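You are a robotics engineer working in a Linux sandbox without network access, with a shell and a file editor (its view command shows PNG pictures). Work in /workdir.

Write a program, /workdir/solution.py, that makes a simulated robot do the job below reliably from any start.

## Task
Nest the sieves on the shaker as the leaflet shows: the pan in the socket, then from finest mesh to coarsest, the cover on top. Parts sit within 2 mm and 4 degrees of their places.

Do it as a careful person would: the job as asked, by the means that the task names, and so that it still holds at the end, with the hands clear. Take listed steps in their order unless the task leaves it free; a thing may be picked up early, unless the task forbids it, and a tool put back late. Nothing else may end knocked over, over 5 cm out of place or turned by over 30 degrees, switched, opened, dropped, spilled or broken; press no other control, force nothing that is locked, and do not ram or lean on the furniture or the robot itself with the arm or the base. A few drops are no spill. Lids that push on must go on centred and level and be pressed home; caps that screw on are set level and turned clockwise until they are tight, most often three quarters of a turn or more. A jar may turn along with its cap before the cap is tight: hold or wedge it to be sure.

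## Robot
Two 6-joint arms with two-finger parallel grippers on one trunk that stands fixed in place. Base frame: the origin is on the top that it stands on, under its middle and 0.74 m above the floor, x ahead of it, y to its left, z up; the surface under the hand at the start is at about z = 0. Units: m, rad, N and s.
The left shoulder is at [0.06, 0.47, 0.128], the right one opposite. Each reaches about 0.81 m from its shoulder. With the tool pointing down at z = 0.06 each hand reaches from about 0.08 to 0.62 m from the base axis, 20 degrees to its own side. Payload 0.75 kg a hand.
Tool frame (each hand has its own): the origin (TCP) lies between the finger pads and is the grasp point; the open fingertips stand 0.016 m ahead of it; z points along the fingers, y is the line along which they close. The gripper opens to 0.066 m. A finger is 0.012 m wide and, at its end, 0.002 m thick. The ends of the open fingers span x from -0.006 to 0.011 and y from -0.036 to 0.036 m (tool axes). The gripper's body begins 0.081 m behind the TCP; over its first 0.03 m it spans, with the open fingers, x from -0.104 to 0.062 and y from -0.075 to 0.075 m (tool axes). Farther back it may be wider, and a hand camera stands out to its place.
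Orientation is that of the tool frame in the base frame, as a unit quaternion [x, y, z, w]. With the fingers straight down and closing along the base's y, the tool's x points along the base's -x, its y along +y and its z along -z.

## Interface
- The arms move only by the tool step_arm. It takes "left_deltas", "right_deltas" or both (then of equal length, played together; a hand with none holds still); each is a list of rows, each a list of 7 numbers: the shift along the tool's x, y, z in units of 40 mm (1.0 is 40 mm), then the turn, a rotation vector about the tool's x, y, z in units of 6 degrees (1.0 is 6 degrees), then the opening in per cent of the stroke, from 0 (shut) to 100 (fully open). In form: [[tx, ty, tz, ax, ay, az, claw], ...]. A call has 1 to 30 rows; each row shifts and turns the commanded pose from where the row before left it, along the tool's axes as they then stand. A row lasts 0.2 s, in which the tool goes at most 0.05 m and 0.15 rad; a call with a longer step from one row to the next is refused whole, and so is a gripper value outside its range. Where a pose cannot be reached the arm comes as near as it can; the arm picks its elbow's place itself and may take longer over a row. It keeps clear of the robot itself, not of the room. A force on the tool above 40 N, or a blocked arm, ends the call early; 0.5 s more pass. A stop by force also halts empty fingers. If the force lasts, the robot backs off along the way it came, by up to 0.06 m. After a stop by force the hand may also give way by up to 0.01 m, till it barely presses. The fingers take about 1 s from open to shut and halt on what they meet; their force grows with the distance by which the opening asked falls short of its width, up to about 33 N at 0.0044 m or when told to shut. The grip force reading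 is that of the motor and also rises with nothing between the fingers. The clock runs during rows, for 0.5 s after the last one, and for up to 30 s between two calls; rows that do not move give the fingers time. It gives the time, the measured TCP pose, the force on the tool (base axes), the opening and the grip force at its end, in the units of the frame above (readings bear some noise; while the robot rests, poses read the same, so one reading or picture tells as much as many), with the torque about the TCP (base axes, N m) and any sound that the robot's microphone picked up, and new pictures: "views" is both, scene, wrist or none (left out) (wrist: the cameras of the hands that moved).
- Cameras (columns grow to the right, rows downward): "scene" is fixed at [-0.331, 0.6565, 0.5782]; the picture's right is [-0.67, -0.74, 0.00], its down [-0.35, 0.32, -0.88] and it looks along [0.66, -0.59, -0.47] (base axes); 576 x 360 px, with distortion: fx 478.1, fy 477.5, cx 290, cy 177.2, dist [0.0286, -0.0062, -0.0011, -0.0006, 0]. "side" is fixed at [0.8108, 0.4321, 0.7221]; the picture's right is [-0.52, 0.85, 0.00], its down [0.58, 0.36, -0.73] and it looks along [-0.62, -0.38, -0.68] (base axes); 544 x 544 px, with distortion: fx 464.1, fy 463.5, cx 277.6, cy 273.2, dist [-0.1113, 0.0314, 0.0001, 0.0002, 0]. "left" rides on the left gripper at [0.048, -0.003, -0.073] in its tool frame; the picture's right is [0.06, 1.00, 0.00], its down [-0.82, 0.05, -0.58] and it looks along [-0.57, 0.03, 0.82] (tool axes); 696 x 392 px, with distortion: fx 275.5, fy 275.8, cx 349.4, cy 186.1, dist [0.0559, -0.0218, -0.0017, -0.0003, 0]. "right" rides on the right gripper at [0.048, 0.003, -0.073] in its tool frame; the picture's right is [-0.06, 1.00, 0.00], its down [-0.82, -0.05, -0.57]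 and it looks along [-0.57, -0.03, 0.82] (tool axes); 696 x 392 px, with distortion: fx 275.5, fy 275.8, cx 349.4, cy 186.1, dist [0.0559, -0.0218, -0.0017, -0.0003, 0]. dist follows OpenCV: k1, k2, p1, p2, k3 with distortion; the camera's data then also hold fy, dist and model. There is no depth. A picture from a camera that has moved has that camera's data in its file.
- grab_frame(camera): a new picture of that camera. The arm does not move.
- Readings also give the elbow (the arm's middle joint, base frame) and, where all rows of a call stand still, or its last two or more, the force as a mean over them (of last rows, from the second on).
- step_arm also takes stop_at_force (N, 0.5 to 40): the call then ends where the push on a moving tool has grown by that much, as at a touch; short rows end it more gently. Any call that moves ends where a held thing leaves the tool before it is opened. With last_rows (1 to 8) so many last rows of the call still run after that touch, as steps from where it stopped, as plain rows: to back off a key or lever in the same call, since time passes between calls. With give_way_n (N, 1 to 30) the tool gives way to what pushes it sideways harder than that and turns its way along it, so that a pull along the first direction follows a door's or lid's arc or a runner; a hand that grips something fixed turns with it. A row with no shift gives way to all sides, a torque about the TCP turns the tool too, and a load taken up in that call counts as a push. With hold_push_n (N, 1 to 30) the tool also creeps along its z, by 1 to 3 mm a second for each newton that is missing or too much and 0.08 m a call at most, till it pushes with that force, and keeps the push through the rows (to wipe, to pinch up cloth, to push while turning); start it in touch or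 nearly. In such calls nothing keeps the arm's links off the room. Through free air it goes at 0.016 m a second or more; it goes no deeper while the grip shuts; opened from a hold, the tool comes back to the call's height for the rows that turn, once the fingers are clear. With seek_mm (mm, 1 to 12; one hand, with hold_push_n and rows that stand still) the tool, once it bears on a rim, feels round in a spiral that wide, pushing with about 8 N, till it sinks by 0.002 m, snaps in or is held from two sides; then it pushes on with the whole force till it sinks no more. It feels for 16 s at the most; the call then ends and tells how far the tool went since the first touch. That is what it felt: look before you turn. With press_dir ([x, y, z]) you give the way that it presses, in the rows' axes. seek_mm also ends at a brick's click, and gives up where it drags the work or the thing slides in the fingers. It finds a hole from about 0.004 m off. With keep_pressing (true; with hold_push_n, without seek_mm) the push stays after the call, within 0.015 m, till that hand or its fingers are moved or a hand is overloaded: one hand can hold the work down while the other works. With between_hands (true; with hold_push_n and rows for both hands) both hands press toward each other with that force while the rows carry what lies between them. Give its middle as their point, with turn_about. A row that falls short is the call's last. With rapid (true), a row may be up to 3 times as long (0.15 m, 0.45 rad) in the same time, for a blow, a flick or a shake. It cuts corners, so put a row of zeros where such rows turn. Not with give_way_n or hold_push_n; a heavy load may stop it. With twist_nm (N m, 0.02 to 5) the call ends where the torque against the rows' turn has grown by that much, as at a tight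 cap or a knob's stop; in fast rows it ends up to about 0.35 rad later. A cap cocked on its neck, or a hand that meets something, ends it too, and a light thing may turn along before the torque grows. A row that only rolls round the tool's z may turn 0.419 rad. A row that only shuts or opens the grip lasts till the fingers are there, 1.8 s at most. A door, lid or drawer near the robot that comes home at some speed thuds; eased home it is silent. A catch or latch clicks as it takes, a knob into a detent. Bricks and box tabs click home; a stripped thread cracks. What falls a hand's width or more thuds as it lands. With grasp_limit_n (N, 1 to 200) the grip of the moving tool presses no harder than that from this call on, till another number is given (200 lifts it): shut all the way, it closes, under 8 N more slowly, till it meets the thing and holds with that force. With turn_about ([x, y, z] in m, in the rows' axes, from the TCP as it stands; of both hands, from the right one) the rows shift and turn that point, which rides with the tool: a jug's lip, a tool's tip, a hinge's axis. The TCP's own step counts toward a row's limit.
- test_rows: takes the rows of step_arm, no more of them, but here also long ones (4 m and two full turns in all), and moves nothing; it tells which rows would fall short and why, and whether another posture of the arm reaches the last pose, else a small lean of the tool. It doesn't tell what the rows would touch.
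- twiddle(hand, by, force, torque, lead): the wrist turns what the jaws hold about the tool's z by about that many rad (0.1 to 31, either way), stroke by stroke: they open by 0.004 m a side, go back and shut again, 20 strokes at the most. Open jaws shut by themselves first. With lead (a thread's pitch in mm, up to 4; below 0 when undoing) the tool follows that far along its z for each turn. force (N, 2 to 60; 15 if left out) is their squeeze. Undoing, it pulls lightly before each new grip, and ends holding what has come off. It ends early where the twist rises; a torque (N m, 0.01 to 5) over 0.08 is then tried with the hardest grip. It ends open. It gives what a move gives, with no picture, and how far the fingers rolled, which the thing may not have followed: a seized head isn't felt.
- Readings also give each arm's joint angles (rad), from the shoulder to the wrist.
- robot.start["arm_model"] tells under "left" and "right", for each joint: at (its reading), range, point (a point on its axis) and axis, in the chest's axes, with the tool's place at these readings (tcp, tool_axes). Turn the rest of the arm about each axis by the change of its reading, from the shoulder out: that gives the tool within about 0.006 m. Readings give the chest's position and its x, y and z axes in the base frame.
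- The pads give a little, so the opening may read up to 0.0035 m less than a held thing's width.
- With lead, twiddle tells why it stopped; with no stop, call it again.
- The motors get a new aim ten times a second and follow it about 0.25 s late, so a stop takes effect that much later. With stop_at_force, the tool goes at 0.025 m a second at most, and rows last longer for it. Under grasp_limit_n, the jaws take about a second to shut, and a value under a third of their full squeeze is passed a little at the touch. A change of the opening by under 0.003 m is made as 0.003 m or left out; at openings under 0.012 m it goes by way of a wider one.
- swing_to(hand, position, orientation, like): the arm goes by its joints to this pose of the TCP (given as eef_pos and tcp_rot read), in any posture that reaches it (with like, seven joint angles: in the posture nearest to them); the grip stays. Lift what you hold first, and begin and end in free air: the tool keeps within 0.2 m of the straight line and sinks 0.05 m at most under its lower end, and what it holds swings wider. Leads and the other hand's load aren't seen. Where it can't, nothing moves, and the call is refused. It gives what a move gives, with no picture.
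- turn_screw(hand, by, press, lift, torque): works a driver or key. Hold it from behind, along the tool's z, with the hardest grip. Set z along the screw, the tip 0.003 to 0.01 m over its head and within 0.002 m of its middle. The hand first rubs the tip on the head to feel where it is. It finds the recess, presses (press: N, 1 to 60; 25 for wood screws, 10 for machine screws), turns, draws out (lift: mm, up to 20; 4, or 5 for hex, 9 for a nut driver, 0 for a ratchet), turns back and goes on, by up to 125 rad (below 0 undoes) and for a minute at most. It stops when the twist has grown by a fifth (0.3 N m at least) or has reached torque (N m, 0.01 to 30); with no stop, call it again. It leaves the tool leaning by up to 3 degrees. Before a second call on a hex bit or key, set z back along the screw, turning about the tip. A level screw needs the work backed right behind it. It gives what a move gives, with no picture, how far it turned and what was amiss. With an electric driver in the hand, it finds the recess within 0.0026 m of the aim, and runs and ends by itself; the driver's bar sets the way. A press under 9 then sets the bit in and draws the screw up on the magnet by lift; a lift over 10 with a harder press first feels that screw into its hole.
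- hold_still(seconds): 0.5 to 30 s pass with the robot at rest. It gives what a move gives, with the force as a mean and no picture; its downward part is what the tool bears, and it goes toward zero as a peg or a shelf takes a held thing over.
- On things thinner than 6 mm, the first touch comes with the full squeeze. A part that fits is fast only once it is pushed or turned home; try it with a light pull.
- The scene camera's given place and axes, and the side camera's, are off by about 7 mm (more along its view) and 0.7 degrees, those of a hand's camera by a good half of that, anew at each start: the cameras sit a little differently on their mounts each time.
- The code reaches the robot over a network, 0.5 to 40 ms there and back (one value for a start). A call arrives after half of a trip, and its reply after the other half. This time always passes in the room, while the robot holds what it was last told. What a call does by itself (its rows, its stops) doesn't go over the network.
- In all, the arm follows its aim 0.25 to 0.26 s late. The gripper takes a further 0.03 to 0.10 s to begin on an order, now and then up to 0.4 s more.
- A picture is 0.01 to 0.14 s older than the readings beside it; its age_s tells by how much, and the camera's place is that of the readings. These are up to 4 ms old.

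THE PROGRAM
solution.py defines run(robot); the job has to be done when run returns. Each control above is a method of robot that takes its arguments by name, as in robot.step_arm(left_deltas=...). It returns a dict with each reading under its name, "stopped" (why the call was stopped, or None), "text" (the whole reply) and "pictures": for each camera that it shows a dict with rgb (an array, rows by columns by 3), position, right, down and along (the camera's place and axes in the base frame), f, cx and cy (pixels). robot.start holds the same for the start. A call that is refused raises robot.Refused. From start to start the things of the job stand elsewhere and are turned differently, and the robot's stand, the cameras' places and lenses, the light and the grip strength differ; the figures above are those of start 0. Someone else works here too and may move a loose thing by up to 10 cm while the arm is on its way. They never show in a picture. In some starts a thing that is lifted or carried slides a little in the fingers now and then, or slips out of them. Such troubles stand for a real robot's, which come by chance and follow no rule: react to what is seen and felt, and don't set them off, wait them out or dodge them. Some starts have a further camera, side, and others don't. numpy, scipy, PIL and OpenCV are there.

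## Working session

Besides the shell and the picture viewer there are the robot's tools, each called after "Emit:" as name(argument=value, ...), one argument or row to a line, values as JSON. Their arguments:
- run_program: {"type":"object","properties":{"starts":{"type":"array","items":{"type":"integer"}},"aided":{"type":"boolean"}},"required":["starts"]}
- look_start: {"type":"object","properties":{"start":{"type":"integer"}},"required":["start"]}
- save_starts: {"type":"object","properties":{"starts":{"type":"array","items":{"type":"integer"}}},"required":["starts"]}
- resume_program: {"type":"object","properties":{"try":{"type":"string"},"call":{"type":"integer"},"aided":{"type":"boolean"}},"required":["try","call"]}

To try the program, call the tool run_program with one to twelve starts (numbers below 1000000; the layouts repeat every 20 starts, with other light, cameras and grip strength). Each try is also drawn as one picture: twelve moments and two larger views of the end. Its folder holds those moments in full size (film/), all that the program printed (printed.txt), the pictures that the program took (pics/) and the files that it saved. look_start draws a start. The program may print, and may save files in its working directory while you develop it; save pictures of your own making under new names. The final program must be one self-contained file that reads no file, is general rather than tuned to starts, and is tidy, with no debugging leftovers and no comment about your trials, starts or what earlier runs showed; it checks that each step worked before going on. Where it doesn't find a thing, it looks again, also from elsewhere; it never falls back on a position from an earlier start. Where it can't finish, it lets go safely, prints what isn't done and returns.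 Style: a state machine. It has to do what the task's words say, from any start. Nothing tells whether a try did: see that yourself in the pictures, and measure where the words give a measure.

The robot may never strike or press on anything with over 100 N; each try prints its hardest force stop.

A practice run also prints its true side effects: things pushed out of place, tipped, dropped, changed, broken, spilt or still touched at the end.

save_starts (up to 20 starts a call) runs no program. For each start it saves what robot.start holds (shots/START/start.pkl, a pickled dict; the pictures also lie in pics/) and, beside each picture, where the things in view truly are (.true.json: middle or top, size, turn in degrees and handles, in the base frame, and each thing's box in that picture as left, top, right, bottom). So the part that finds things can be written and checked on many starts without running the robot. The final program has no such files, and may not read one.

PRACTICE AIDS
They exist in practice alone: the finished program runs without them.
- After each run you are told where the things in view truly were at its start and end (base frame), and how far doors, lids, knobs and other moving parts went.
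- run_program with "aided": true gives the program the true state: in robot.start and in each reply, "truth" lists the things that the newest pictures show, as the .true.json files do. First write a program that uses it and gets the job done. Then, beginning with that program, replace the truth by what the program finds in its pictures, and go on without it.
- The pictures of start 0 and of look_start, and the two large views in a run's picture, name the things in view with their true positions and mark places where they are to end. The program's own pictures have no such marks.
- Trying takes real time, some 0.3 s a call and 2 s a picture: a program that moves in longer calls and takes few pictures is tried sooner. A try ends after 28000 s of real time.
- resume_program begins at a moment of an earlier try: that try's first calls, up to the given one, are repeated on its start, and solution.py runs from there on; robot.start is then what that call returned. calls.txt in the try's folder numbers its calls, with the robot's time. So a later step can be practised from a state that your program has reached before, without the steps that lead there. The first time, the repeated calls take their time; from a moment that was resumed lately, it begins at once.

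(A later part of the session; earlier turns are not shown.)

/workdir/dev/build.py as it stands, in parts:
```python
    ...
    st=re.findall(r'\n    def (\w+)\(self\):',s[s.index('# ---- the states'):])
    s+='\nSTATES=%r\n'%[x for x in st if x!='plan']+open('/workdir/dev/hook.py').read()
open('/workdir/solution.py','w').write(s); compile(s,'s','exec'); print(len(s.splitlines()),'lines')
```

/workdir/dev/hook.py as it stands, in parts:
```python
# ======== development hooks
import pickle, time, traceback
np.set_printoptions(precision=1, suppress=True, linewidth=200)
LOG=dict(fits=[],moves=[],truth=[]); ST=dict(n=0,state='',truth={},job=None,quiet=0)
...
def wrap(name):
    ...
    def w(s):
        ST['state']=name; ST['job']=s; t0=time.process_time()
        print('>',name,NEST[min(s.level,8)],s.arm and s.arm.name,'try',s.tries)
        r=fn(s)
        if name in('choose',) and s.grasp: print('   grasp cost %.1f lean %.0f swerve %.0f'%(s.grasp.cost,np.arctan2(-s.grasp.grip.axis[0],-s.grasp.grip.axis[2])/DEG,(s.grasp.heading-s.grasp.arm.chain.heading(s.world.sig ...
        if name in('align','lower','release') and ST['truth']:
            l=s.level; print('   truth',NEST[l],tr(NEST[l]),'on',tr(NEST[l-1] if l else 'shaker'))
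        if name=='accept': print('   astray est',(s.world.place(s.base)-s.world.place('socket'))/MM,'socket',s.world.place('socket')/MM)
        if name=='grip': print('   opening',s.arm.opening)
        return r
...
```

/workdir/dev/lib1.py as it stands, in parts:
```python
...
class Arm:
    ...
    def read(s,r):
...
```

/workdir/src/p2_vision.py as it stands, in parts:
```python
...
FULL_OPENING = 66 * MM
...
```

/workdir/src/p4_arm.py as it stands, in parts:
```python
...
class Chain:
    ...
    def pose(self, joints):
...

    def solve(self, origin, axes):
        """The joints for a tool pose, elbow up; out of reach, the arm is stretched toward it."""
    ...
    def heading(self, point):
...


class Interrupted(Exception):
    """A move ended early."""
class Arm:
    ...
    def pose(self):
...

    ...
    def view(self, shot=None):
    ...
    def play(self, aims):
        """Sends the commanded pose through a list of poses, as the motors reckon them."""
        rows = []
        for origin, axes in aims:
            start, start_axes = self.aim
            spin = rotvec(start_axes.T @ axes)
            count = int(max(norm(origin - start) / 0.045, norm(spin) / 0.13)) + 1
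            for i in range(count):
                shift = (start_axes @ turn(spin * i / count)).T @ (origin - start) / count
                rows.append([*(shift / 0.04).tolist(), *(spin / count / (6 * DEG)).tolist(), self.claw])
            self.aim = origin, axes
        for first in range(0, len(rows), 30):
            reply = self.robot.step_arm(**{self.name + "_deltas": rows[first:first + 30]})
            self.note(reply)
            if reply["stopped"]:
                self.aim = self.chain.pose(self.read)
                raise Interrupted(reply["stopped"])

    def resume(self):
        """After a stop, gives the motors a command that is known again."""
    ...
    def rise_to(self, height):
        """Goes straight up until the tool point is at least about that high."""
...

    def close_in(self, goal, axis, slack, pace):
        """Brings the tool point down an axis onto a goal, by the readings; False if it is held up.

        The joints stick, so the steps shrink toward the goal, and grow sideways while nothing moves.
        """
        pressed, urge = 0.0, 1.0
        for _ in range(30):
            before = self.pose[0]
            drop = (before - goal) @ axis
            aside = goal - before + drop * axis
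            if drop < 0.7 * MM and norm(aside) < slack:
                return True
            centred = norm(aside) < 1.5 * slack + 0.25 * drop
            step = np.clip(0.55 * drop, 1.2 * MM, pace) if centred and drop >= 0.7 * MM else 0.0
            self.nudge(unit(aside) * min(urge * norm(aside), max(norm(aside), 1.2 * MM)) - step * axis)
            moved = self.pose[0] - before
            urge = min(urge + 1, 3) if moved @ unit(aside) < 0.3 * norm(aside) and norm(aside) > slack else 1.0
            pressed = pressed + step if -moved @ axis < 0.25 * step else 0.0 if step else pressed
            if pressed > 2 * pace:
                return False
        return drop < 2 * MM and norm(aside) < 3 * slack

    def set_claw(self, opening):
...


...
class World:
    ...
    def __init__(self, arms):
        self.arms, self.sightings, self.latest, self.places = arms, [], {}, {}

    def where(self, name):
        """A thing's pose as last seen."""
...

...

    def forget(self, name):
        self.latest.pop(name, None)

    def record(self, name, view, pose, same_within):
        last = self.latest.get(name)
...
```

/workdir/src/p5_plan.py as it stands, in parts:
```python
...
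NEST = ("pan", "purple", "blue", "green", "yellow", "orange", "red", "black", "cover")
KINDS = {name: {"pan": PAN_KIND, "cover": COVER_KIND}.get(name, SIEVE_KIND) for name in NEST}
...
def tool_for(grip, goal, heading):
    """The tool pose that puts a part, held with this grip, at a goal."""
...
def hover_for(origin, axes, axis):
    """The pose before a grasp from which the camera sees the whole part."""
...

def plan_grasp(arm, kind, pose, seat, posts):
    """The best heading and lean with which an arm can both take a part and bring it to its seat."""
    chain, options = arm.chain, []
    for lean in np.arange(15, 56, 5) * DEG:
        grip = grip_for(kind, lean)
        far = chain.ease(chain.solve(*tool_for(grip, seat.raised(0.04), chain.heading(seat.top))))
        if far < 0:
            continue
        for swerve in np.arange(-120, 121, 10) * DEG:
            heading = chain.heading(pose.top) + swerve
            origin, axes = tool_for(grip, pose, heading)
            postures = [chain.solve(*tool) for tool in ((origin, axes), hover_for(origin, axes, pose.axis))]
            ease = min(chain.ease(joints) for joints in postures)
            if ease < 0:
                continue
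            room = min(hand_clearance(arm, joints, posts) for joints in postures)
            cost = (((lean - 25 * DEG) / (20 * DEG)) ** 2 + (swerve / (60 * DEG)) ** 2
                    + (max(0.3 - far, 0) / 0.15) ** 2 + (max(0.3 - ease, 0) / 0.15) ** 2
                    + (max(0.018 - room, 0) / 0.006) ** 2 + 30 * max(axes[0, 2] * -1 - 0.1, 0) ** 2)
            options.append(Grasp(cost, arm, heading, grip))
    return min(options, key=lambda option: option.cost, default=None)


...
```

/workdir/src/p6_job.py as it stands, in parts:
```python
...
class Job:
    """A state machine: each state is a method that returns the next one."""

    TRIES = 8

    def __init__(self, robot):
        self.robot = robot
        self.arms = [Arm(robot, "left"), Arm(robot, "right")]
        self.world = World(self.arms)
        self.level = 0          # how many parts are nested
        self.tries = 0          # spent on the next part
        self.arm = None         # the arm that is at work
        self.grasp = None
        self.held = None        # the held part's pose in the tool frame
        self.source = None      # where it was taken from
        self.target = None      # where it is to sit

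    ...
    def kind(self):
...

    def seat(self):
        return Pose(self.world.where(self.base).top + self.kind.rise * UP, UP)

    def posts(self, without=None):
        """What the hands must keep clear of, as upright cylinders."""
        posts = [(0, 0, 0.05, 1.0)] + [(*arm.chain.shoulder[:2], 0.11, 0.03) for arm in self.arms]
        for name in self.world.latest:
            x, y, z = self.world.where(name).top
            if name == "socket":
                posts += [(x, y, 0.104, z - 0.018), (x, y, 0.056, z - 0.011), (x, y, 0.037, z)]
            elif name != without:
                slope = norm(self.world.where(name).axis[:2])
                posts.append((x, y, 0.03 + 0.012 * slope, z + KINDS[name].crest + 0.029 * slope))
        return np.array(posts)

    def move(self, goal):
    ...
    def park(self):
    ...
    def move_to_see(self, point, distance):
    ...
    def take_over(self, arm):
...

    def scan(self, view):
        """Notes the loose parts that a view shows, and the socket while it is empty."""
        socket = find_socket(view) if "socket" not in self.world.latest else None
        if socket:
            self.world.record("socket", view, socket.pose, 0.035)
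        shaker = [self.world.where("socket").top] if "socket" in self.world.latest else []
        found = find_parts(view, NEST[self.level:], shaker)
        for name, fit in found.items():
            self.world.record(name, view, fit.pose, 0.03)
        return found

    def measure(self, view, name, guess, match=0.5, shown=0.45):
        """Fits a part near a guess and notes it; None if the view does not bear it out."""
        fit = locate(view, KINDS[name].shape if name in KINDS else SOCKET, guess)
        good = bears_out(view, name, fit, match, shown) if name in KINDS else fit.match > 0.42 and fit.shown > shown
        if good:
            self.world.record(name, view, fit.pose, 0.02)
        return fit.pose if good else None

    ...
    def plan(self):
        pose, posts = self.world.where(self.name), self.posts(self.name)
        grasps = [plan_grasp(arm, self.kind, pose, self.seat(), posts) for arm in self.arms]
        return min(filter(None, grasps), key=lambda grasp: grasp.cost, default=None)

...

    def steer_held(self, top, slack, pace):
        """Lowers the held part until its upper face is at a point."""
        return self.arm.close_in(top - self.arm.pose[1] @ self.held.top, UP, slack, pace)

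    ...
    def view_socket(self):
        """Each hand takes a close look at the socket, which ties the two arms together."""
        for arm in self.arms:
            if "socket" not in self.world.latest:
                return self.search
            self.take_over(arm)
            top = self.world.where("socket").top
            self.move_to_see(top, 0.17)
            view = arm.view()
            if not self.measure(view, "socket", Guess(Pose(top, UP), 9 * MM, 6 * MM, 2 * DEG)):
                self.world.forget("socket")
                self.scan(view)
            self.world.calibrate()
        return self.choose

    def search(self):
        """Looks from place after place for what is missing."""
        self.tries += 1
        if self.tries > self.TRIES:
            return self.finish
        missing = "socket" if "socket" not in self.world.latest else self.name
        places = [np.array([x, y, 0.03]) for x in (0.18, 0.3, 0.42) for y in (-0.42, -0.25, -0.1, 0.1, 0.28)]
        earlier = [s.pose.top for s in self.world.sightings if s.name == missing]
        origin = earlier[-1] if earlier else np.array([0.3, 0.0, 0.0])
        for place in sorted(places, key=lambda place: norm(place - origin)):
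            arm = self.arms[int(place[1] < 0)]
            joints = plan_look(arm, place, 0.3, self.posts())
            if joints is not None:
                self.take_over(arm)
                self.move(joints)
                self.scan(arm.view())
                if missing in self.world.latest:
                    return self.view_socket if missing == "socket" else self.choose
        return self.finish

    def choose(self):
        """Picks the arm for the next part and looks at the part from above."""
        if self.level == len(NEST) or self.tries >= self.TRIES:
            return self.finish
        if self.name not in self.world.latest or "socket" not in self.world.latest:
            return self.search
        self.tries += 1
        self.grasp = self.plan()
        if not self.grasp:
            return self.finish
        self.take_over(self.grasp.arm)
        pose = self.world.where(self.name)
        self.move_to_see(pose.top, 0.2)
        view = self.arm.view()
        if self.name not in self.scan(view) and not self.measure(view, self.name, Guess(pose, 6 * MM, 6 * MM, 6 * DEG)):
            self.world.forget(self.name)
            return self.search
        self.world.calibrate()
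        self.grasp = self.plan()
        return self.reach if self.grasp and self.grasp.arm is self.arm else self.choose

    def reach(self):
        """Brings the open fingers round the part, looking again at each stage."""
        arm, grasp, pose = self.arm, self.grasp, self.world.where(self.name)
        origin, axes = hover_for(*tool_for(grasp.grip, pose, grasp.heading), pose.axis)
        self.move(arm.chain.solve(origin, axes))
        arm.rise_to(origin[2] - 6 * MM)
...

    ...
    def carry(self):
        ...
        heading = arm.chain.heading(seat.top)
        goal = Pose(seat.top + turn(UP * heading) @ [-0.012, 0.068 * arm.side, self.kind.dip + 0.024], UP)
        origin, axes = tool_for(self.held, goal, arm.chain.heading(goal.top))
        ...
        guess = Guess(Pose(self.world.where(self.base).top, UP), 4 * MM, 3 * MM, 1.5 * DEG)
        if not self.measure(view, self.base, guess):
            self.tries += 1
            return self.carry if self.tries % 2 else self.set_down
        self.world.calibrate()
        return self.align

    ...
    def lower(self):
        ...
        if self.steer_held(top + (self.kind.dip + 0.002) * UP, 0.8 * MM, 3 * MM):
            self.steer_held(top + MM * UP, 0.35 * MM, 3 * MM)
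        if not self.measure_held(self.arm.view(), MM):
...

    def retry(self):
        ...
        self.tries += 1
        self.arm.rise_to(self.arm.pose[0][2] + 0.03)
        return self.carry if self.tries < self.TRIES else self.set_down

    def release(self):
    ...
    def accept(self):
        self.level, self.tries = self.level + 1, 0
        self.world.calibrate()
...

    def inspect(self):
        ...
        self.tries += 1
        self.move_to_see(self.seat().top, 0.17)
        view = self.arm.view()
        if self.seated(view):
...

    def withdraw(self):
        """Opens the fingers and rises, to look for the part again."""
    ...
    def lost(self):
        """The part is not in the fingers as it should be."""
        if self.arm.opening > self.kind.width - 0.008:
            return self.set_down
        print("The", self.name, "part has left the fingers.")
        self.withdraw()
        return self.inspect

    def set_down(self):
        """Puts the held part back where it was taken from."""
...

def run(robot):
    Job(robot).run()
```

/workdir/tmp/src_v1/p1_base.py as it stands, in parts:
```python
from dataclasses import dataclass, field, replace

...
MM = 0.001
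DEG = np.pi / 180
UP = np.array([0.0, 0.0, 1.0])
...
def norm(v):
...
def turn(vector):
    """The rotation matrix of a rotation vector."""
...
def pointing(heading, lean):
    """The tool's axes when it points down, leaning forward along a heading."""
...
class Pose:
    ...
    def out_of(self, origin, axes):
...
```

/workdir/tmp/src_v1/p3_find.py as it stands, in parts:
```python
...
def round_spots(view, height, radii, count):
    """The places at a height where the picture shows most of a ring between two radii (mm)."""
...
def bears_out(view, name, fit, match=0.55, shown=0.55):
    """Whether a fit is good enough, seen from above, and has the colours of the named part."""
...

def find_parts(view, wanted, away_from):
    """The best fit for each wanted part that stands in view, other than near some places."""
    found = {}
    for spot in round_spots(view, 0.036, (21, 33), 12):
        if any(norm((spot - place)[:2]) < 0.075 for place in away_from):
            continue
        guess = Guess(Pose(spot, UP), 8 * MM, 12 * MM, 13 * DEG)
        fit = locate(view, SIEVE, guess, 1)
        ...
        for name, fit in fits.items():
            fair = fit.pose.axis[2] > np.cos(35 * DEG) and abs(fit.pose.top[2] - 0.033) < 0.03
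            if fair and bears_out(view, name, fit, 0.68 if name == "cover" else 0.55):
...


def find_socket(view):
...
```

```bash
cd /workdir; cp -r src tmp/src_v2; python3 - <<'E'
def sub(p,pairs):
    s=open(p).read()
    for a,b in pairs:
        assert s.count(a)==1,(p,a,s.count(a))
        s=s.replace(a,b)
    open(p,'w').write(s)
sub('src/p3_find.py',[
('''def find_parts(view, wanted, away_from):
    """The best fit for each wanted part that stands in view, other than near some places."""
    found = {}
    for spot in round_spots(view, 0.036, (21, 33), 12):
        if any(norm((spot - place)[:2]) < 0.075 for place in away_from):
            continue
''','''def find_parts(view, wanted, height):
    """The best fit for each wanted part in view whose top is near a height."""
    found = {}
    for spot in round_spots(view, height, (21, 33), 12):
'''),
("abs(fit.pose.top[2] - 0.033) < 0.03","abs(fit.pose.top[2] - height) < 0.03"),
])
sub('src/p4_arm.py',[
('''            if reply["stopped"]:
                self.aim = self.chain.pose(self.read)
                raise Interrupted(reply["stopped"])''','''            if reply["stopped"] or "out of reach" in reply["text"]:
                self.aim = self.chain.pose(self.read)
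                raise Interrupted(reply["stopped"] or "the pose is out of reach")'''),
('def close_in(self, goal, axis, slack, pace):','def close_in(self, goal, axis, slack, pace, give=0.02):'),
('''        The joints stick, so the steps shrink toward the goal, and grow sideways while nothing moves.
''','''        The joints stick, so the steps shrink toward the goal, and grow sideways while nothing moves.
        It is held up when the command has gone down by `give` and the tool has not followed.
'''),
('if pressed > 2 * pace:','if pressed > give:'),
('''        self.arms, self.sightings, self.latest, self.places = arms, [], {}, {}
''','''        self.arms, self.sightings, self.latest, self.places = arms, [], {}, {}
        self.traces = {}    # where to begin looking for what has gone
'''),
('''    def forget(self, name):
        self.latest.pop(name, None)
''','''    def forget(self, name):
        if name in self.latest:
            self.traces[name] = self.latest.pop(name).pose.top
'''),
])
sub('src/p5_plan.py',[
('''def plan_grasp(arm, kind, pose, seat, posts):
    """The best heading and lean with which an arm can both take a part and bring it to its seat."""''',
'''def plan_grasp(arm, kind, pose, seat, posts, failed):
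    """The best heading and lean with which an arm can both take a part and bring it to its seat."""'''),
('''30 * max(axes[0, 2] * -1 - 0.1, 0) ** 2)''','''30 * max(-axes[0, 2] - 0.1, 0) ** 2
                    + sum(2 * np.exp(-((heading - old.heading) / (25 * DEG)) ** 2) for old in failed if old.arm is arm))'''),
])
sub('src/p6_job.py',[
("    TRIES = 8\n","    TRIES = 14      # for each part\n"),
('''        self.tries = 0          # spent on the next part
''','''        self.spent = Counter()  # tries, by level
'''),
('''        self.grasp = None
        self.held''','''        self.grasp = None
        self.failed = []        # grasps that did not take the next part
        self.held'''),
('''    def seat(self):''','''    def may_try(self, extra=0):
        """Counts a try at the next part; False when there have been too many."""
        self.spent[self.level] += 1
        return self.spent[self.level] <= self.TRIES + extra

    def seat(self):'''),
("(*arm.chain.shoulder[:2], 0.11, 0.03)","(*arm.chain.shoulder[:2], 0.1, 0.1)"),
('''    def scan(self, view):
        """Notes the loose parts that a view shows, and the socket while it is empty."""
        socket = find_socket(view) if "socket" not in self.world.latest else None
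        if socket:
            self.world.record("socket", view, socket.pose, 0.035)
        shaker = [self.world.where("socket").top] if "socket" in self.world.latest else []
        found = find_parts(view, NEST[self.level:], shaker)
''','''    def scan(self, view, height=0.036):
        """Notes the loose parts that a view shows, and the socket if it is still missing."""
        socket = find_socket(view) if "socket" not in self.world.latest else None
        if socket:
            self.world.record("socket", view, socket.pose, 0.035)
        found = find_parts(view, NEST[self.level:], height)
'''),
("def measure(self, view, name, guess, match=0.5, shown=0.45):","def measure(self, view, name, guess, shown=0.45):"),
("bears_out(view, name, fit, match, shown) if name in KINDS else fit.match > 0.42 and","bears_out(view, name, fit, 0.5, shown) if name in KINDS else fit.match > 0.4 and"),
("plan_grasp(arm, self.kind, pose, self.seat(), posts) for","plan_grasp(arm, self.kind, pose, self.seat(), posts, self.failed) for"),
('''    def steer_held(self, top, slack, pace):''','''    def steer_held(self, top, *how):'''),
("self.held.top, UP, slack, pace)","self.held.top, UP, *how)"),
('''        """Looks from place after place for what is missing."""
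        self.tries += 1
        if self.tries > self.TRIES:
            return self.finish
''','''        """Looks from place after place for what is missing, also on top of other things."""
        if not self.may_try():
            return self.finish
'''),
('''        places = [np.array([x, y, 0.03]) for x in (0.18, 0.3, 0.42) for y in (-0.42, -0.25, -0.1, 0.1, 0.28)]
        earlier = [s.pose.top for s in self.world.sightings if s.name == missing]
        origin = earlier[-1] if earlier else np.array([0.3, 0.0, 0.0])
        for place in sorted(places, key=lambda place: norm(place - origin)):
''','''        first = np.r_[self.world.traces.get(missing, (0.3, 0.0))[:2], 0.03]
        places = [np.array([x, y, 0.03]) for x in (0.15, 0.3, 0.45) for y in (-0.42, -0.25, -0.1, 0.1, 0.28)]
        for place in [first] + sorted(places, key=lambda place: norm(place - first)):
'''),
('''                self.scan(arm.view())
                if missing in self.world.latest:
                    return self.view_socket if missing == "socket" else self.choose
''','''                view = arm.view()
                for height in (0.036, 0.068, 0.1):
                    self.scan(view, height)
                    if missing in self.world.latest:
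                        return self.view_socket if missing == "socket" else self.choose
'''),
('''        if self.level == len(NEST) or self.tries >= self.TRIES:
            return self.finish
''','''        if self.level == len(NEST) or not self.may_try():
            return self.finish
'''),
('''        self.tries += 1
        self.grasp = self.plan()
''','''        self.grasp = self.plan()
'''),
('''        origin, axes = hover_for(*tool_for(grasp.grip, pose, grasp.heading), pose.axis)
''','''        self.failed.append(grasp)
        origin, axes = hover_for(*tool_for(grasp.grip, pose, grasp.heading), pose.axis)
'''),
('''        self.world.forget(self.name)
        arm.rise_to(arm.pose[0][2] + 0.045)
''','''        self.failed = []
        self.world.forget(self.name)
        arm.rise_to(arm.pose[0][2] + 0.045)
'''),
("[-0.012, 0.068 * arm.side, self.kind.dip + 0.024]","[-0.016, 0.068 * arm.side, self.kind.dip + 0.024]"),
('''        if not self.measure(view, self.base, guess):
            self.tries += 1
            return self.carry if self.tries % 2 else self.set_down
''','''        if not self.measure(view, self.base, guess, 0.25):
            return self.carry if self.may_try() and self.spent[self.level] % 2 else self.set_down
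'''),
("self.steer_held(top + MM * UP, 0.35 * MM, 3 * MM)","self.steer_held(top + MM * UP, 0.35 * MM, 3 * MM, 8 * MM)"),
('''        self.tries += 1
        self.arm.rise_to(self.arm.pose[0][2] + 0.03)
        return self.carry if self.tries < self.TRIES else self.set_down
''','''        self.arm.rise_to(self.arm.pose[0][2] + 0.03)
        return self.carry if self.may_try() else self.set_down
'''),
("self.level, self.tries = self.level + 1, 0","self.level += 1"),
('''        self.tries += 1
        self.move_to_see(self.seat().top, 0.17)
''','''        self.move_to_see(self.seat().top, 0.17)
'''),
('''        self.withdraw()
        return self.inspect

''','''        self.world.traces[self.name] = place = self.held.out_of(*self.arm.pose).top
        self.withdraw()
        return self.inspect if norm((place - self.seat().top)[:2]) < 0.13 else self.search

'''),
('''        self.tries += 1
        if self.tries > 2 * self.TRIES:
            print("Not nested:", ", ".join(NEST[self.level:]))
            return None
        if self.held and self.arm.opening < self.kind.width - 0.008:
            self.arm.set_claw(FULL_OPENING)
        self.arm.rise_to(self.arm.pose[0][2] + 0.03)
        self.arm.resume()
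        if self.held and self.arm.claw == 0:
            return self.retry
        self.held = None
        return self.inspect if "socket" in self.world.latest else self.search

    def finish(self):
        if self.arm:
            self.park()
        if self.level < len(NEST):
            print("Not nested:", ", ".join(NEST[self.level:]))
''','''        if not self.may_try(extra=6):
            return self.abandon
        if self.held and self.arm.opening < self.kind.width - 0.008:
            self.arm.set_claw(FULL_OPENING)
        self.arm.rise_to(self.arm.pose[0][2] + 0.03)
        self.arm.resume()
        if self.held:
            return self.retry if self.arm.claw == 0 else self.lost
        if self.level == len(NEST):
            return self.finish
        return self.inspect if "socket" in self.world.latest else self.search

    def abandon(self):
        """When no move goes through any more: lowers what is held until it bears on something."""
        with suppress(Interrupted):
            if self.held:
                self.arm.close_in(self.arm.pose[0] * [1, 1, 0], UP, 0.01, 0.012)
        with suppress(Interrupted):
            self.withdraw()
        return self.report

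    def finish(self):
        self.park()
        return self.report

    def report(self):
        if self.level < len(NEST):
            print("Not nested:", ", ".join(NEST[self.level:]))
'''),
('''        if self.arm.opening > self.kind.width - 0.008:
            return self.set_down
''','''        if self.arm.claw == 0 and self.arm.opening > self.kind.width - 0.008:
            return self.set_down
'''),
])
sub('src/p1_base.py',[("from dataclasses import dataclass, field, replace","from collections import Counter\nfrom contextlib import suppress\nfrom dataclasses import dataclass, replace")])
s=open('dev/hook.py').read()
s=s.replace("import pickle, time, traceback\n","""import pickle, time, traceback, builtins
_DF=open('debug.txt','w',buffering=1); NOTES=[]
def print(*a,**k):
    builtins.print(*a,file=_DF)
    if a and isinstance(a[0],str) and a[0][:1].isupper(): NOTES.append(' '.join(map(str,a))[:90])
""")
s=s.replace("'try',s.tries)","'try',s.spent[s.level]); ST.setdefault('path',[]).append(name)")
a=s.index('def run(robot):')
s=s[:a]+'''def side_views(j):
    ST['state']='side'; top=j.world.place('socket'); LOG['side']=[]
    for arm in (j.arm,[a for a in j.arms if a is not j.arm][0]):
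        j.take_over(arm)
        for sw in (0,):
            h=arm.chain.heading(top); axes=pointing(h,30*DEG); o=top+turn(UP*h)@[-0.13,0,0.15]
            j.move(arm.chain.solve(o,axes)); v=arm.view()
            LOG['side'].append(dict(n=v.n,meta=v.meta,eye=v.eye,axes=v.axes,mask=v.maskargs,arm=arm.name,read=v.read,places={n:j.world.place(n) for n in ('socket',)+NEST}))
    j.park()
def run(robot):
    j=Job(robot); ST['job']=j; LOG['start']={k:({c:{a:b for a,b in p.items() if a!='rgb'} for c,p in v.items()} if k=='pictures' else v) for k,v in robot.start.items()}
    try:
        j.run()
        if j.level==9 and robot.start.get('truth'): side_views(j)
    except Exception: traceback.print_exc(file=__import__('sys').stdout)
    finally:
        pickle.dump(LOG,open('log.pkl','wb'))
        odd=Counter(p for p in ST['path'] if p in('search','retry','inspect','withdraw','lost','set_down','recover','abandon'))
        builtins.print('END level',j.level,'pics',ST['n'],'cpu',round(time.process_time()),dict(odd),NOTES[:8])
'''
open('dev/hook.py','w').write(s)
E
python3 dev/build.py debug; cat dev/dbg.py | head -20; awk 'length>120' src/*.py
```

```text
1358 lines
import pickle,sys,time,glob
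sys.path.insert(0,'/workdir/dev')
from mont import mont
for f in sorted(glob.glob('/workdir/src/p[1-9]*.py')): exec(compile(open(f).read(),f,'exec'))
np.set_printoptions(precision=2,suppress=True,linewidth=200)
def draw(view,shape,pose,size=400,text='',half=None,im=None):
    pts,pix,nor,w,sh,_=view.trace(shape,pose.top[None],pose.axis[None],48)
    c=view.project(pose.top-pose.axis*0.008); half=half or view.scale(pose.top)*(48 if shape is not SOCKET else 65)
    k=size/2/half; M=np.array([[k,0,size/2-k*c[0]],[0,k,size/2-k*c[1]]])
    if im is None: im=cv2.warpAffine((255*(view.image[...,::-1].clip(0,255)/255)**0.75).astype(np.uint8),M,(size,size),flags=cv2.INTER_CUBIC)
    for p,a,b in zip(pix[0],w[0],sh[0]):
        if a>0 and b:
            q=M@[*p,1]; cv2.circle(im,(int(q[0]*8),int(q[1]*8)),8,(255,0,255),-1,cv2.LINE_AA,3)
    cv2.putText(im,text,(3,size-6),0,0.45,(0,255,255),1)
    return im
def short(n): return n.split()[0] if 'test' in n else n.split()[-1]
def truthmap(T): return {short(t['name']):t for t in T or []}
def shape_of(n): return {'pan':PAN,'cover':COVER,'shaker':SOCKET}.get(n,SIEVE)
def true_top(n,t): return np.array(t['centre'])+UP*{'shaker':0.042,'cover':-0.0035}.get(n,0.0155)
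def tool(l,h): return np.array(l[h+'_eef_pos']),Rotation.from_quat(l[h+'_tcp_rot']).as_matrix()
```

Emit:
run_program(
  starts=[1,13,16,24,25,27,28,30,31,32],
  aided=true,
)

```text
start 1: the program ran to its end; ended at 542 s after 469 calls; force stops 0; side effects: none; picture: runs/014_start1/film.png
truly, at the start (base frame, m): sieve shaker middle [0.301, -0.048, 0.042], turned -86.0 degrees; receiver pan middle [0.246, -0.306, 0.026], turned -81.0 degrees; purple test sieve middle [0.314, 0.205, 0.026], turned -92.0 degrees; blue test sieve middle [0.271, -0.192, 0.026], turned -158.0 degrees; green test sieve middle [0.303, 0.293, 0.026], turned -71.0 degrees; yellow test sieve middle [0.186, -0.221, 0.026], turned -142.0 degrees; orange test sieve middle [0.311, 0.118, 0.026], turned -92.0 degrees; red test sieve middle [0.212, 0.228, 0.026], turned 94.0 degrees; black test sieve middle [0.343, -0.321, 0.026], turned -45.0 degrees; sieve cover middle [0.225, 0.12, 0.024], turned -92.0 degrees; sieve nest leaflet middle [0.527, 0.187, 0.133], turned -94.0 degrees; wide sieve board middle [0.271, 0.207, 0.005], turned -92.0 degrees; short sieve board middle [0.282, -0.255, 0.005], turned -81.0 degrees
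truly, at the end (base frame, m): sieve shaker middle [0.301, -0.048, 0.042], turned -86.0 degrees; receiver pan middle [0.301, -0.048, 0.088], turned -56.0 degrees; purple test sieve middle [0.301, -0.049, 0.112], turned -28.0 degrees; blue test sieve middle [0.301, -0.049, 0.136], turned -151.0 degrees; green test sieve middle [0.301, -0.048, 0.16], turned -101.0 degrees; yellow test sieve middle [0.302, -0.048, 0.184], turned -146.0 degrees; orange test sieve middle [0.302, -0.048, 0.208], turned -115.0 degrees; red test sieve middle [0.302, -0.048, 0.232], turned 113.0 degrees; black test sieve middle [0.303, -0.047, 0.256], turned -15.0 degrees; sieve cover middle [0.303, -0.047, 0.278], turned -106.0 degrees; short sieve board middle [0.282, -0.255, 0.005], turned -81.0 degrees; wide sieve board middle [0.271, 0.207, 0.005], turned -92.0 degrees; sieve nest leaflet middle [0.527, 0.187, 0.133], turned -94.0 degrees
END level 9 pics 83 cpu 53 {'withdraw': 1} []

start 13: the program ran to its end; ended at 371 s after 190 calls; force stops 0; side effects: none; picture: runs/014_start13/film.png
truly, at the start (base frame, m): sieve shaker middle [0.279, -0.044, 0.042], turned 89.0 degrees; receiver pan middle [0.182, -0.335, 0.023], turned -56.0 degrees; purple test sieve middle [0.391, 0.153, 0.021], turned -17.0 degrees; blue test sieve middle [0.386, -0.248, 0.024], turned -130.0 degrees; green test sieve middle [0.232, 0.309, 0.026], turned -87.0 degrees; yellow test sieve middle [0.29, -0.211, 0.026], turned -14.0 degrees; orange test sieve middle [0.351, 0.323, 0.026], turned 162.0 degrees; red test sieve middle [0.27, 0.221, 0.026], turned -169.0 degrees; black test sieve middle [0.365, -0.352, 0.022], turned -105.0 degrees; sieve cover middle [0.3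, 0.136, 0.024], turned 0.0 degrees; wide sieve board middle [0.279, 0.223, 0.005], turned -87.0 degrees; sieve nest leaflet middle [0.561, 0.246, 0.133], turned -89.0 degrees; short sieve board middle [0.288, -0.256, 0.005], turned -95.0 degrees
truly, at the end (base frame, m): sieve shaker middle [0.279, -0.044, 0.042], turned 89.0 degrees; receiver pan middle [0.182, -0.335, 0.023], turned -56.0 degrees; purple test sieve middle [0.391, 0.153, 0.021], turned -17.0 degrees; blue test sieve middle [0.386, -0.248, 0.024], turned -130.0 degrees; green test sieve middle [0.232, 0.309, 0.026], turned -87.0 degrees; yellow test sieve middle [0.29, -0.211, 0.026], turned -14.0 degrees; orange test sieve middle [0.351, 0.323, 0.026], turned 162.0 degrees; red test sieve middle [0.27, 0.221, 0.026], turned -169.0 degrees; black test sieve middle [0.365, -0.352, 0.022], turned -105.0 degrees; sieve cover middle [0.3, 0.136, 0.024], turned 0.0 degrees; short sieve board middle [0.288, -0.256, 0.005], turned -95.0 degrees; wide sieve board middle [0.279, 0.223, 0.005], turned -87.0 degrees; sieve nest leaflet middle [0.561, 0.246, 0.133], turned -89.0 degrees
END level 0 pics 44 cpu 61 {'withdraw': 11, 'recover': 2, 'inspect': 2} ['A move ended early: the pose is out of reach', 'A move ended early: the pose is out of reach', 'Not nested: pan, purple, blue, green, yellow, orange, red, black, cover']

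start 16: the program ran to its end; ended at 599 s after 482 calls; force stops 0; side effects: sieve nest leaflet on the floor; picture: runs/014_start16/film.png
truly, at the start (base frame, m): sieve shaker middle [0.236, -0.05, 0.042], turned -172.0 degrees; receiver pan middle [0.101, -0.291, 0.026], turned -84.0 degrees; purple test sieve middle [0.288, 0.254, 0.021], turned 71.0 degrees; blue test sieve middle [0.278, -0.192, 0.024], turned 42.0 degrees; green test sieve middle [0.137, 0.298, 0.026], turned -90.0 degrees; yellow test sieve middle [0.137, -0.205, 0.026], turned -90.0 degrees; orange test sieve middle [0.288, 0.117, 0.021], turned -60.0 degrees; red test sieve middle [0.137, 0.21, 0.026], turned -90.0 degrees; black test sieve middle [0.264, -0.323, 0.026], turned -124.0 degrees; sieve cover middle [0.137, 0.122, 0.024], turned -90.0 degrees; sieve nest leaflet middle [0.445, 0.191, 0.133], turned -91.0 degrees; wide sieve board middle [0.18, 0.21, 0.005], turned -90.0 degrees; short sieve board middle [0.18, -0.25, 0.005], turned -90.0 degrees
truly, at the end (base frame, m): sieve shaker middle [0.236, -0.05, 0.042], turned -172.0 degrees; receiver pan middle [0.236, -0.05, 0.088], turned -82.0 degrees; purple test sieve middle [0.236, -0.05, 0.112], turned 32.0 degrees; blue test sieve middle [0.236, -0.049, 0.136], turned 46.0 degrees; green test sieve middle [0.236, -0.049, 0.16], turned -95.0 degrees; yellow test sieve middle [0.237, -0.05, 0.184], turned -97.0 degrees; orange test sieve middle [0.236, -0.05, 0.208], turned -84.0 degrees; red test sieve middle [0.236, -0.05, 0.232], turned -76.0 degrees; black test sieve middle [0.236, -0.05, 0.256], turned -93.0 degrees; sieve cover middle [0.235, -0.049, 0.278], turned -99.0 degrees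; short sieve board middle [0.178, -0.251, 0.005], turned -90.0 degrees; wide sieve board middle [0.18, 0.21, 0.005], turned -90.0 degrees; folded orange t-shirt middle [0.265, -0.774, 0.029], turned -89.0 degrees
END level 9 pics 96 cpu 100 {'withdraw': 2, 'search': 2, 'recover': 1, 'lost': 1} ['A move ended early: stopped in row 1 (left hand): the held thing left the tool; the comman', 'The red part has left the fingers.']

start 24: the program ran to its end; ended at 521 s after 471 calls; force stops 0; side effects: none; picture: runs/014_start24/film.png
truly, at the start (base frame, m): sieve shaker middle [0.35, -0.09, 0.042], turned -90.0 degrees; receiver pan middle [0.258, -0.37, 0.026], turned -30.0 degrees; purple test sieve middle [0.436, 0.2, 0.022], turned 16.0 degrees; blue test sieve middle [0.389, -0.321, 0.026], turned -110.0 degrees; green test sieve middle [0.265, 0.27, 0.026], turned -43.0 degrees; yellow test sieve middle [0.26, -0.237, 0.022], turned 170.0 degrees; orange test sieve middle [0.398, 0.094, 0.026], turned 123.0 degrees; red test sieve middle [0.284, 0.174, 0.026], turned 101.0 degrees; black test sieve middle [0.344, -0.405, 0.026], turned 152.0 degrees; sieve cover middle [0.287, 0.072, 0.024], turned -90.0 degrees; wide sieve board middle [0.33, 0.16, 0.005], turned -90.0 degrees; sieve nest leaflet middle [0.602, 0.188, 0.133], turned -90.0 degrees; short sieve board middle [0.334, -0.339, 0.005], turned -100.0 degrees
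truly, at the end (base frame, m): sieve shaker middle [0.35, -0.09, 0.042], turned -90.0 degrees; receiver pan middle [0.35, -0.09, 0.088], turned 7.0 degrees; purple test sieve middle [0.352, -0.089, 0.112], turned -22.0 degrees; blue test sieve middle [0.351, -0.089, 0.136], turned -82.0 degrees; green test sieve middle [0.35, -0.089, 0.16], turned -31.0 degrees; yellow test sieve middle [0.351, -0.089, 0.184], turned 139.0 degrees; orange test sieve middle [0.351, -0.09, 0.208], turned 127.0 degrees; red test sieve middle [0.351, -0.09, 0.232], turned 82.0 degrees; black test sieve middle [0.35, -0.09, 0.256], turned -169.0 degrees; sieve cover middle [0.35, -0.091, 0.278], turned -105.0 degrees; short sieve board middle [0.333, -0.34, 0.005], turned -100.0 degrees; wide sieve board middle [0.329, 0.16, 0.005], turned -90.0 degrees; sieve nest leaflet middle [0.602, 0.188, 0.133], turned -90.0 degrees
END level 9 pics 81 cpu 56 {'search': 1} []

start 25: the program ran to its end; ended at 769 s after 696 calls; force stops 0; side effects: none; picture: runs/014_start25/film.png
truly, at the start (base frame, m): sieve shaker middle [0.35, -0.09, 0.042], turned -90.0 degrees; receiver pan middle [0.255, -0.346, 0.026], turned 142.0 degrees; purple test sieve middle [0.441, 0.16, 0.021], turned 177.0 degrees; blue test sieve middle [0.409, -0.264, 0.026], turned 53.0 degrees; green test sieve middle [0.27, 0.229, 0.026], turned -99.0 degrees; yellow test sieve middle [0.255, -0.231, 0.026], turned -149.0 degrees; orange test sieve middle [0.354, 0.141, 0.026], turned -1.0 degrees; red test sieve middle [0.372, 0.262, 0.026], turned 28.0 degrees; black test sieve middle [0.424, -0.389, 0.023], turned -86.0 degrees; sieve cover middle [0.266, 0.093, 0.024], turned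 50.0 degrees; wide sieve board middle [0.33, 0.16, 0.005], turned -90.0 degrees; sieve nest leaflet middle [0.59, 0.226, 0.133], turned -88.0 degrees; short sieve board middle [0.333, -0.308, 0.005], turned -94.0 degrees
truly, at the end (base frame, m): sieve shaker middle [0.35, -0.09, 0.042], turned -90.0 degrees; receiver pan middle [0.35, -0.09, 0.088], turned 160.0 degrees; purple test sieve middle [0.35, -0.09, 0.112], turned -169.0 degrees; blue test sieve middle [0.351, -0.09, 0.136], turned 66.0 degrees; green test sieve middle [0.35, -0.091, 0.16], turned -82.0 degrees; yellow test sieve middle [0.351, -0.091, 0.184], turned -145.0 degrees; orange test sieve middle [0.352, -0.09, 0.208], turned -13.0 degrees; red test sieve middle [0.352, -0.09, 0.232], turned 29.0 degrees; black test sieve middle [0.351, -0.09, 0.256], turned -47.0 degrees; sieve cover middle [0.351, -0.09, 0.278], turned 32.0 degrees; short sieve board middle [0.329, -0.307, 0.005], turned -95.0 degrees; wide sieve board middle [0.33, 0.16, 0.005], turned -90.0 degrees; sieve nest leaflet middle [0.59, 0.226, 0.133], turned -88.0 degrees
END level 9 pics 113 cpu 70 {'search': 1, 'retry': 3, 'lost': 3, 'set_down': 3, 'inspect': 3, 'withdraw': 1} []

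start 27: the program ran to its end; ended at 520 s after 460 calls; force stops 0; side effects: none; picture: runs/014_start27/film.png
truly, at the start (base frame, m): sieve shaker middle [0.3, -0.04, 0.042], turned -90.0 degrees; receiver pan middle [0.209, -0.302, 0.026], turned -64.0 degrees; purple test sieve middle [0.356, 0.312, 0.026], turned 21.0 degrees; blue test sieve middle [0.324, -0.23, 0.026], turned -96.0 degrees; green test sieve middle [0.388, 0.21, 0.021], turned -138.0 degrees; yellow test sieve middle [0.189, -0.178, 0.022], turned 24.0 degrees; orange test sieve middle [0.346, 0.118, 0.026], turned 180.0 degrees; red test sieve middle [0.291, 0.205, 0.026], turned 26.0 degrees; black test sieve middle [0.315, -0.319, 0.026], turned -96.0 degrees; sieve cover middle [0.237, 0.122, 0.024], turned -90.0 degrees; wide sieve board middle [0.28, 0.21, 0.005], turned -90.0 degrees; short sieve board middle [0.276, -0.27, 0.005], turned -96.0 degrees; sieve nest leaflet middle [0.543, 0.262, 0.133], turned -91.0 degrees
truly, at the end (base frame, m): sieve shaker middle [0.3, -0.04, 0.042], turned -90.0 degrees; receiver pan middle [0.3, -0.04, 0.088], turned -52.0 degrees; purple test sieve middle [0.3, -0.039, 0.112], turned -17.0 degrees; blue test sieve middle [0.3, -0.039, 0.136], turned -78.0 degrees; green test sieve middle [0.3, -0.04, 0.16], turned -175.0 degrees; yellow test sieve middle [0.299, -0.041, 0.184], turned 37.0 degrees; orange test sieve middle [0.3, -0.04, 0.208], turned 162.0 degrees; red test sieve middle [0.3, -0.04, 0.232], turned 26.0 degrees; black test sieve middle [0.3, -0.039, 0.256], turned -64.0 degrees; sieve cover middle [0.3, -0.04, 0.278], turned -104.0 degrees; short sieve board middle [0.276, -0.27, 0.005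], turned -96.0 degrees; wide sieve board middle [0.28, 0.21, 0.005], turned -90.0 degrees; sieve nest leaflet middle [0.543, 0.262, 0.133], turned -91.0 degrees
END level 9 pics 83 cpu 50 {'retry': 1} []

start 28: the program ran to its end; ended at 565 s after 519 calls; force stops 0; side effects: none; picture: runs/014_start28/film.png
truly, at the start (base frame, m): sieve shaker middle [0.296, -0.052, 0.042], turned -90.0 degrees; receiver pan middle [0.201, -0.287, 0.026], turned 37.0 degrees; purple test sieve middle [0.166, 0.301, 0.022], turned -33.0 degrees; blue test sieve middle [0.333, -0.191, 0.026], turned 87.0 degrees; green test sieve middle [0.313, 0.302, 0.026], turned 129.0 degrees; yellow test sieve middle [0.237, -0.205, 0.026], turned -90.0 degrees; orange test sieve middle [0.312, 0.129, 0.026], turned -91.0 degrees; red test sieve middle [0.227, 0.218, 0.026], turned -91.0 degrees; black test sieve middle [0.359, -0.342, 0.022], turned -167.0 degrees; sieve cover middle [0.226, 0.13, 0.024], turned -91.0 degrees; wide sieve board middle [0.27, 0.217, 0.005], turned -91.0 degrees; sieve nest leaflet middle [0.505, 0.224, 0.133], turned -88.0 degrees; short sieve board middle [0.28, -0.25, 0.005], turned -90.0 degrees
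truly, at the end (base frame, m): sieve shaker middle [0.296, -0.052, 0.042], turned -90.0 degrees; receiver pan middle [0.296, -0.052, 0.088], turned 46.0 degrees; purple test sieve middle [0.295, -0.052, 0.112], turned 65.0 degrees; blue test sieve middle [0.295, -0.053, 0.136], turned 74.0 degrees; green test sieve middle [0.294, -0.053, 0.16], turned 98.0 degrees; yellow test sieve middle [0.295, -0.052, 0.184], turned -85.0 degrees; orange test sieve middle [0.295, -0.053, 0.208], turned -112.0 degrees; red test sieve middle [0.295, -0.053, 0.232], turned -72.0 degrees; black test sieve middle [0.295, -0.053, 0.256], turned -79.0 degrees; sieve cover middle [0.295, -0.052, 0.278], turned -104.0 degrees; short sieve board middle [0.278, -0.25, 0.005], turned -91.0 degrees; wide sieve board middle [0.27, 0.217, 0.005], turned -91.0 degrees; sieve nest leaflet middle [0.505, 0.224, 0.133], turned -88.0 degrees
END level 9 pics 80 cpu 52 {} []

start 30: the program ran to its end; ended at 369 s after 340 calls; force stops 0; side effects: none; picture: runs/014_start30/film.png
truly, at the start (base frame, m): sieve shaker middle [0.345, -0.092, 0.042], turned -95.0 degrees; receiver pan middle [0.282, -0.376, 0.026], turned 82.0 degrees; purple test sieve middle [0.378, 0.18, 0.026], turned -74.0 degrees; blue test sieve middle [0.431, -0.242, 0.023], turned 122.0 degrees; green test sieve middle [0.263, 0.231, 0.026], turned -60.0 degrees; yellow test sieve middle [0.25, -0.236, 0.026], turned -49.0 degrees; orange test sieve middle [0.39, 0.077, 0.026], turned -88.0 degrees; red test sieve middle [0.397, 0.265, 0.026], turned -160.0 degrees; black test sieve middle [0.369, -0.357, 0.026], turned 22.0 degrees; sieve cover middle [0.287, 0.082, 0.024], turned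 -155.0 degrees; wide sieve board middle [0.344, 0.163, 0.005], turned -88.0 degrees; sieve nest leaflet middle [0.572, 0.148, 0.133], turned -87.0 degrees; short sieve board middle [0.33, -0.3, 0.005], turned -90.0 degrees
truly, at the end (base frame, m): sieve shaker middle [0.345, -0.092, 0.042], turned -95.0 degrees; receiver pan middle [0.345, -0.092, 0.088], turned 131.0 degrees; purple test sieve middle [0.345, -0.094, 0.112], turned -77.0 degrees; blue test sieve middle [0.345, -0.094, 0.136], turned 154.0 degrees; green test sieve middle [0.392, -0.035, 0.082], turned -42.0 degrees; yellow test sieve middle [0.246, -0.238, 0.026], turned -49.0 degrees; orange test sieve middle [0.39, 0.077, 0.026], turned -88.0 degrees; red test sieve middle [0.397, 0.265, 0.026], turned -160.0 degrees; black test sieve middle [0.366, -0.358, 0.026], turned 23.0 degrees; sieve cover middle [0.287, 0.082, 0.024], turned -155.0 degrees; wide sieve board middle [0.344, 0.163, 0.005], turned -88.0 degrees; sieve nest leaflet middle [0.572, 0.148, 0.133], turned -87.0 degrees; short sieve board middle [0.327, -0.302, 0.005], turned -90.0 degrees; spark chamber board middle [0.602, 0.02, -0.175], turned -90.0 degrees; sample table plate middle [0.674, 0.02, -0.161], turned -90.0 degrees
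END level 3 pics 48 cpu 41 {'search': 1, 'retry': 2, 'lost': 1, 'set_down': 1, 'inspect': 1, 'recover': 19, 'abandon': 1, 'withdraw': 1} ['A move ended early: the pose is out of reach', 'A move ended early: the pose is out of reach', 'A move ended early: the pose is out of reach', 'A move ended early: the pose is out of reach', 'A move ended early: the pose is out of reach', 'A move ended early: the pose is out of reach', 'A move ended early: the pose is out of reach', 'A move ended early: the pose is out of reach']

start 31: the program ran to its end; ended at 533 s after 463 calls; force stops 0; side effects: none; picture: runs/014_start31/film.png
truly, at the start (base frame, m): sieve shaker middle [0.34, -0.039, 0.042], turned 106.0 degrees; receiver pan middle [0.283, -0.333, 0.026], turned -179.0 degrees; purple test sieve middle [0.39, 0.249, 0.026], turned 31.0 degrees; blue test sieve middle [0.349, -0.207, 0.026], turned 0.0 degrees; green test sieve middle [0.229, 0.289, 0.023], turned -97.0 degrees; yellow test sieve middle [0.257, -0.253, 0.026], turned 84.0 degrees; orange test sieve middle [0.409, 0.115, 0.026], turned 47.0 degrees; red test sieve middle [0.287, 0.21, 0.026], turned -90.0 degrees; black test sieve middle [0.378, -0.305, 0.026], turned -94.0 degrees; sieve cover middle [0.287, 0.122, 0.024], turned -90.0 degrees; wide sieve board middle [0.33, 0.21, 0.005], turned -90.0 degrees; sieve nest leaflet middle [0.581, 0.259, 0.133], turned -92.0 degrees; short sieve board middle [0.338, -0.257, 0.005], turned -94.0 degrees
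truly, at the end (base frame, m): sieve shaker middle [0.34, -0.039, 0.042], turned 106.0 degrees; receiver pan middle [0.34, -0.039, 0.088], turned -173.0 degrees; purple test sieve middle [0.339, -0.038, 0.112], turned 5.0 degrees; blue test sieve middle [0.339, -0.038, 0.136], turned 13.0 degrees; green test sieve middle [0.338, -0.037, 0.16], turned -137.0 degrees; yellow test sieve middle [0.338, -0.038, 0.184], turned 95.0 degrees; orange test sieve middle [0.337, -0.038, 0.208], turned 33.0 degrees; red test sieve middle [0.337, -0.039, 0.232], turned -72.0 degrees; black test sieve middle [0.337, -0.039, 0.256], turned -64.0 degrees; sieve cover middle [0.337, -0.04, 0.278], turned -111.0 degrees; wide sieve board middle [0.33, 0.21, 0.005], turned -90.0 degrees; sieve nest leaflet middle [0.581, 0.259, 0.133], turned -92.0 degrees; short sieve board middle [0.338, -0.257, 0.005], turned -94.0 degrees
END level 8 pics 78 cpu 53 {'search': 1, 'recover': 20, 'abandon': 1, 'withdraw': 1} ['A move ended early: the pose is out of reach', 'A move ended early: the pose is out of reach', 'A move ended early: the pose is out of reach', 'A move ended early: the pose is out of reach', 'A move ended early: the pose is out of reach', 'A move ended early: the pose is out of reach', 'A move ended early: the pose is out of reach', 'A move ended early: the pose is out of reach']

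start 32: the program ran to its end; ended at 508 s after 433 calls; force stops 0; side effects: none; picture: runs/014_start32/film.png
truly, at the start (base frame, m): sieve shaker middle [0.286, -0.041, 0.042], turned 7.0 degrees; receiver pan middle [0.215, -0.34, 0.026], turned 50.0 degrees; purple test sieve middle [0.366, 0.203, 0.022], turned 72.0 degrees; blue test sieve middle [0.367, -0.19, 0.026], turned -67.0 degrees; green test sieve middle [0.269, 0.311, 0.026], turned -169.0 degrees; yellow test sieve middle [0.238, -0.226, 0.026], turned 105.0 degrees; orange test sieve middle [0.3, 0.122, 0.026], turned -94.0 degrees; red test sieve middle [0.164, 0.288, 0.022], turned -133.0 degrees; black test sieve middle [0.322, -0.312, 0.026], turned -93.0 degrees; sieve cover middle [0.267, 0.214, 0.024], turned -164.0 degrees; wide sieve board middle [0.264, 0.213, 0.005], turned -94.0 degrees; short sieve board middle [0.28, -0.25, 0.005], turned -90.0 degrees; sieve nest leaflet middle [0.557, 0.26, 0.133], turned -88.0 degrees
truly, at the end (base frame, m): sieve shaker middle [0.286, -0.041, 0.042], turned 7.0 degrees; receiver pan middle [0.286, -0.041, 0.088], turned 74.0 degrees; purple test sieve middle [0.286, -0.041, 0.112], turned 46.0 degrees; blue test sieve middle [0.286, -0.041, 0.136], turned -47.0 degrees; green test sieve middle [0.286, -0.041, 0.16], turned 162.0 degrees; yellow test sieve middle [0.285, -0.041, 0.184], turned 114.0 degrees; orange test sieve middle [0.285, -0.042, 0.208], turned -94.0 degrees; red test sieve middle [0.285, -0.043, 0.232], turned -59.0 degrees; black test sieve middle [0.285, -0.043, 0.256], turned -62.0 degrees; sieve cover middle [0.285, -0.043, 0.278], turned -149.0 degrees; short sieve board middle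 [0.28, -0.25, 0.005], turned -90.0 degrees; wide sieve board middle [0.263, 0.213, 0.005], turned -94.0 degrees; sieve nest leaflet middle [0.557, 0.26, 0.133], turned -88.0 degrees
END level 9 pics 80 cpu 51 {} []
```

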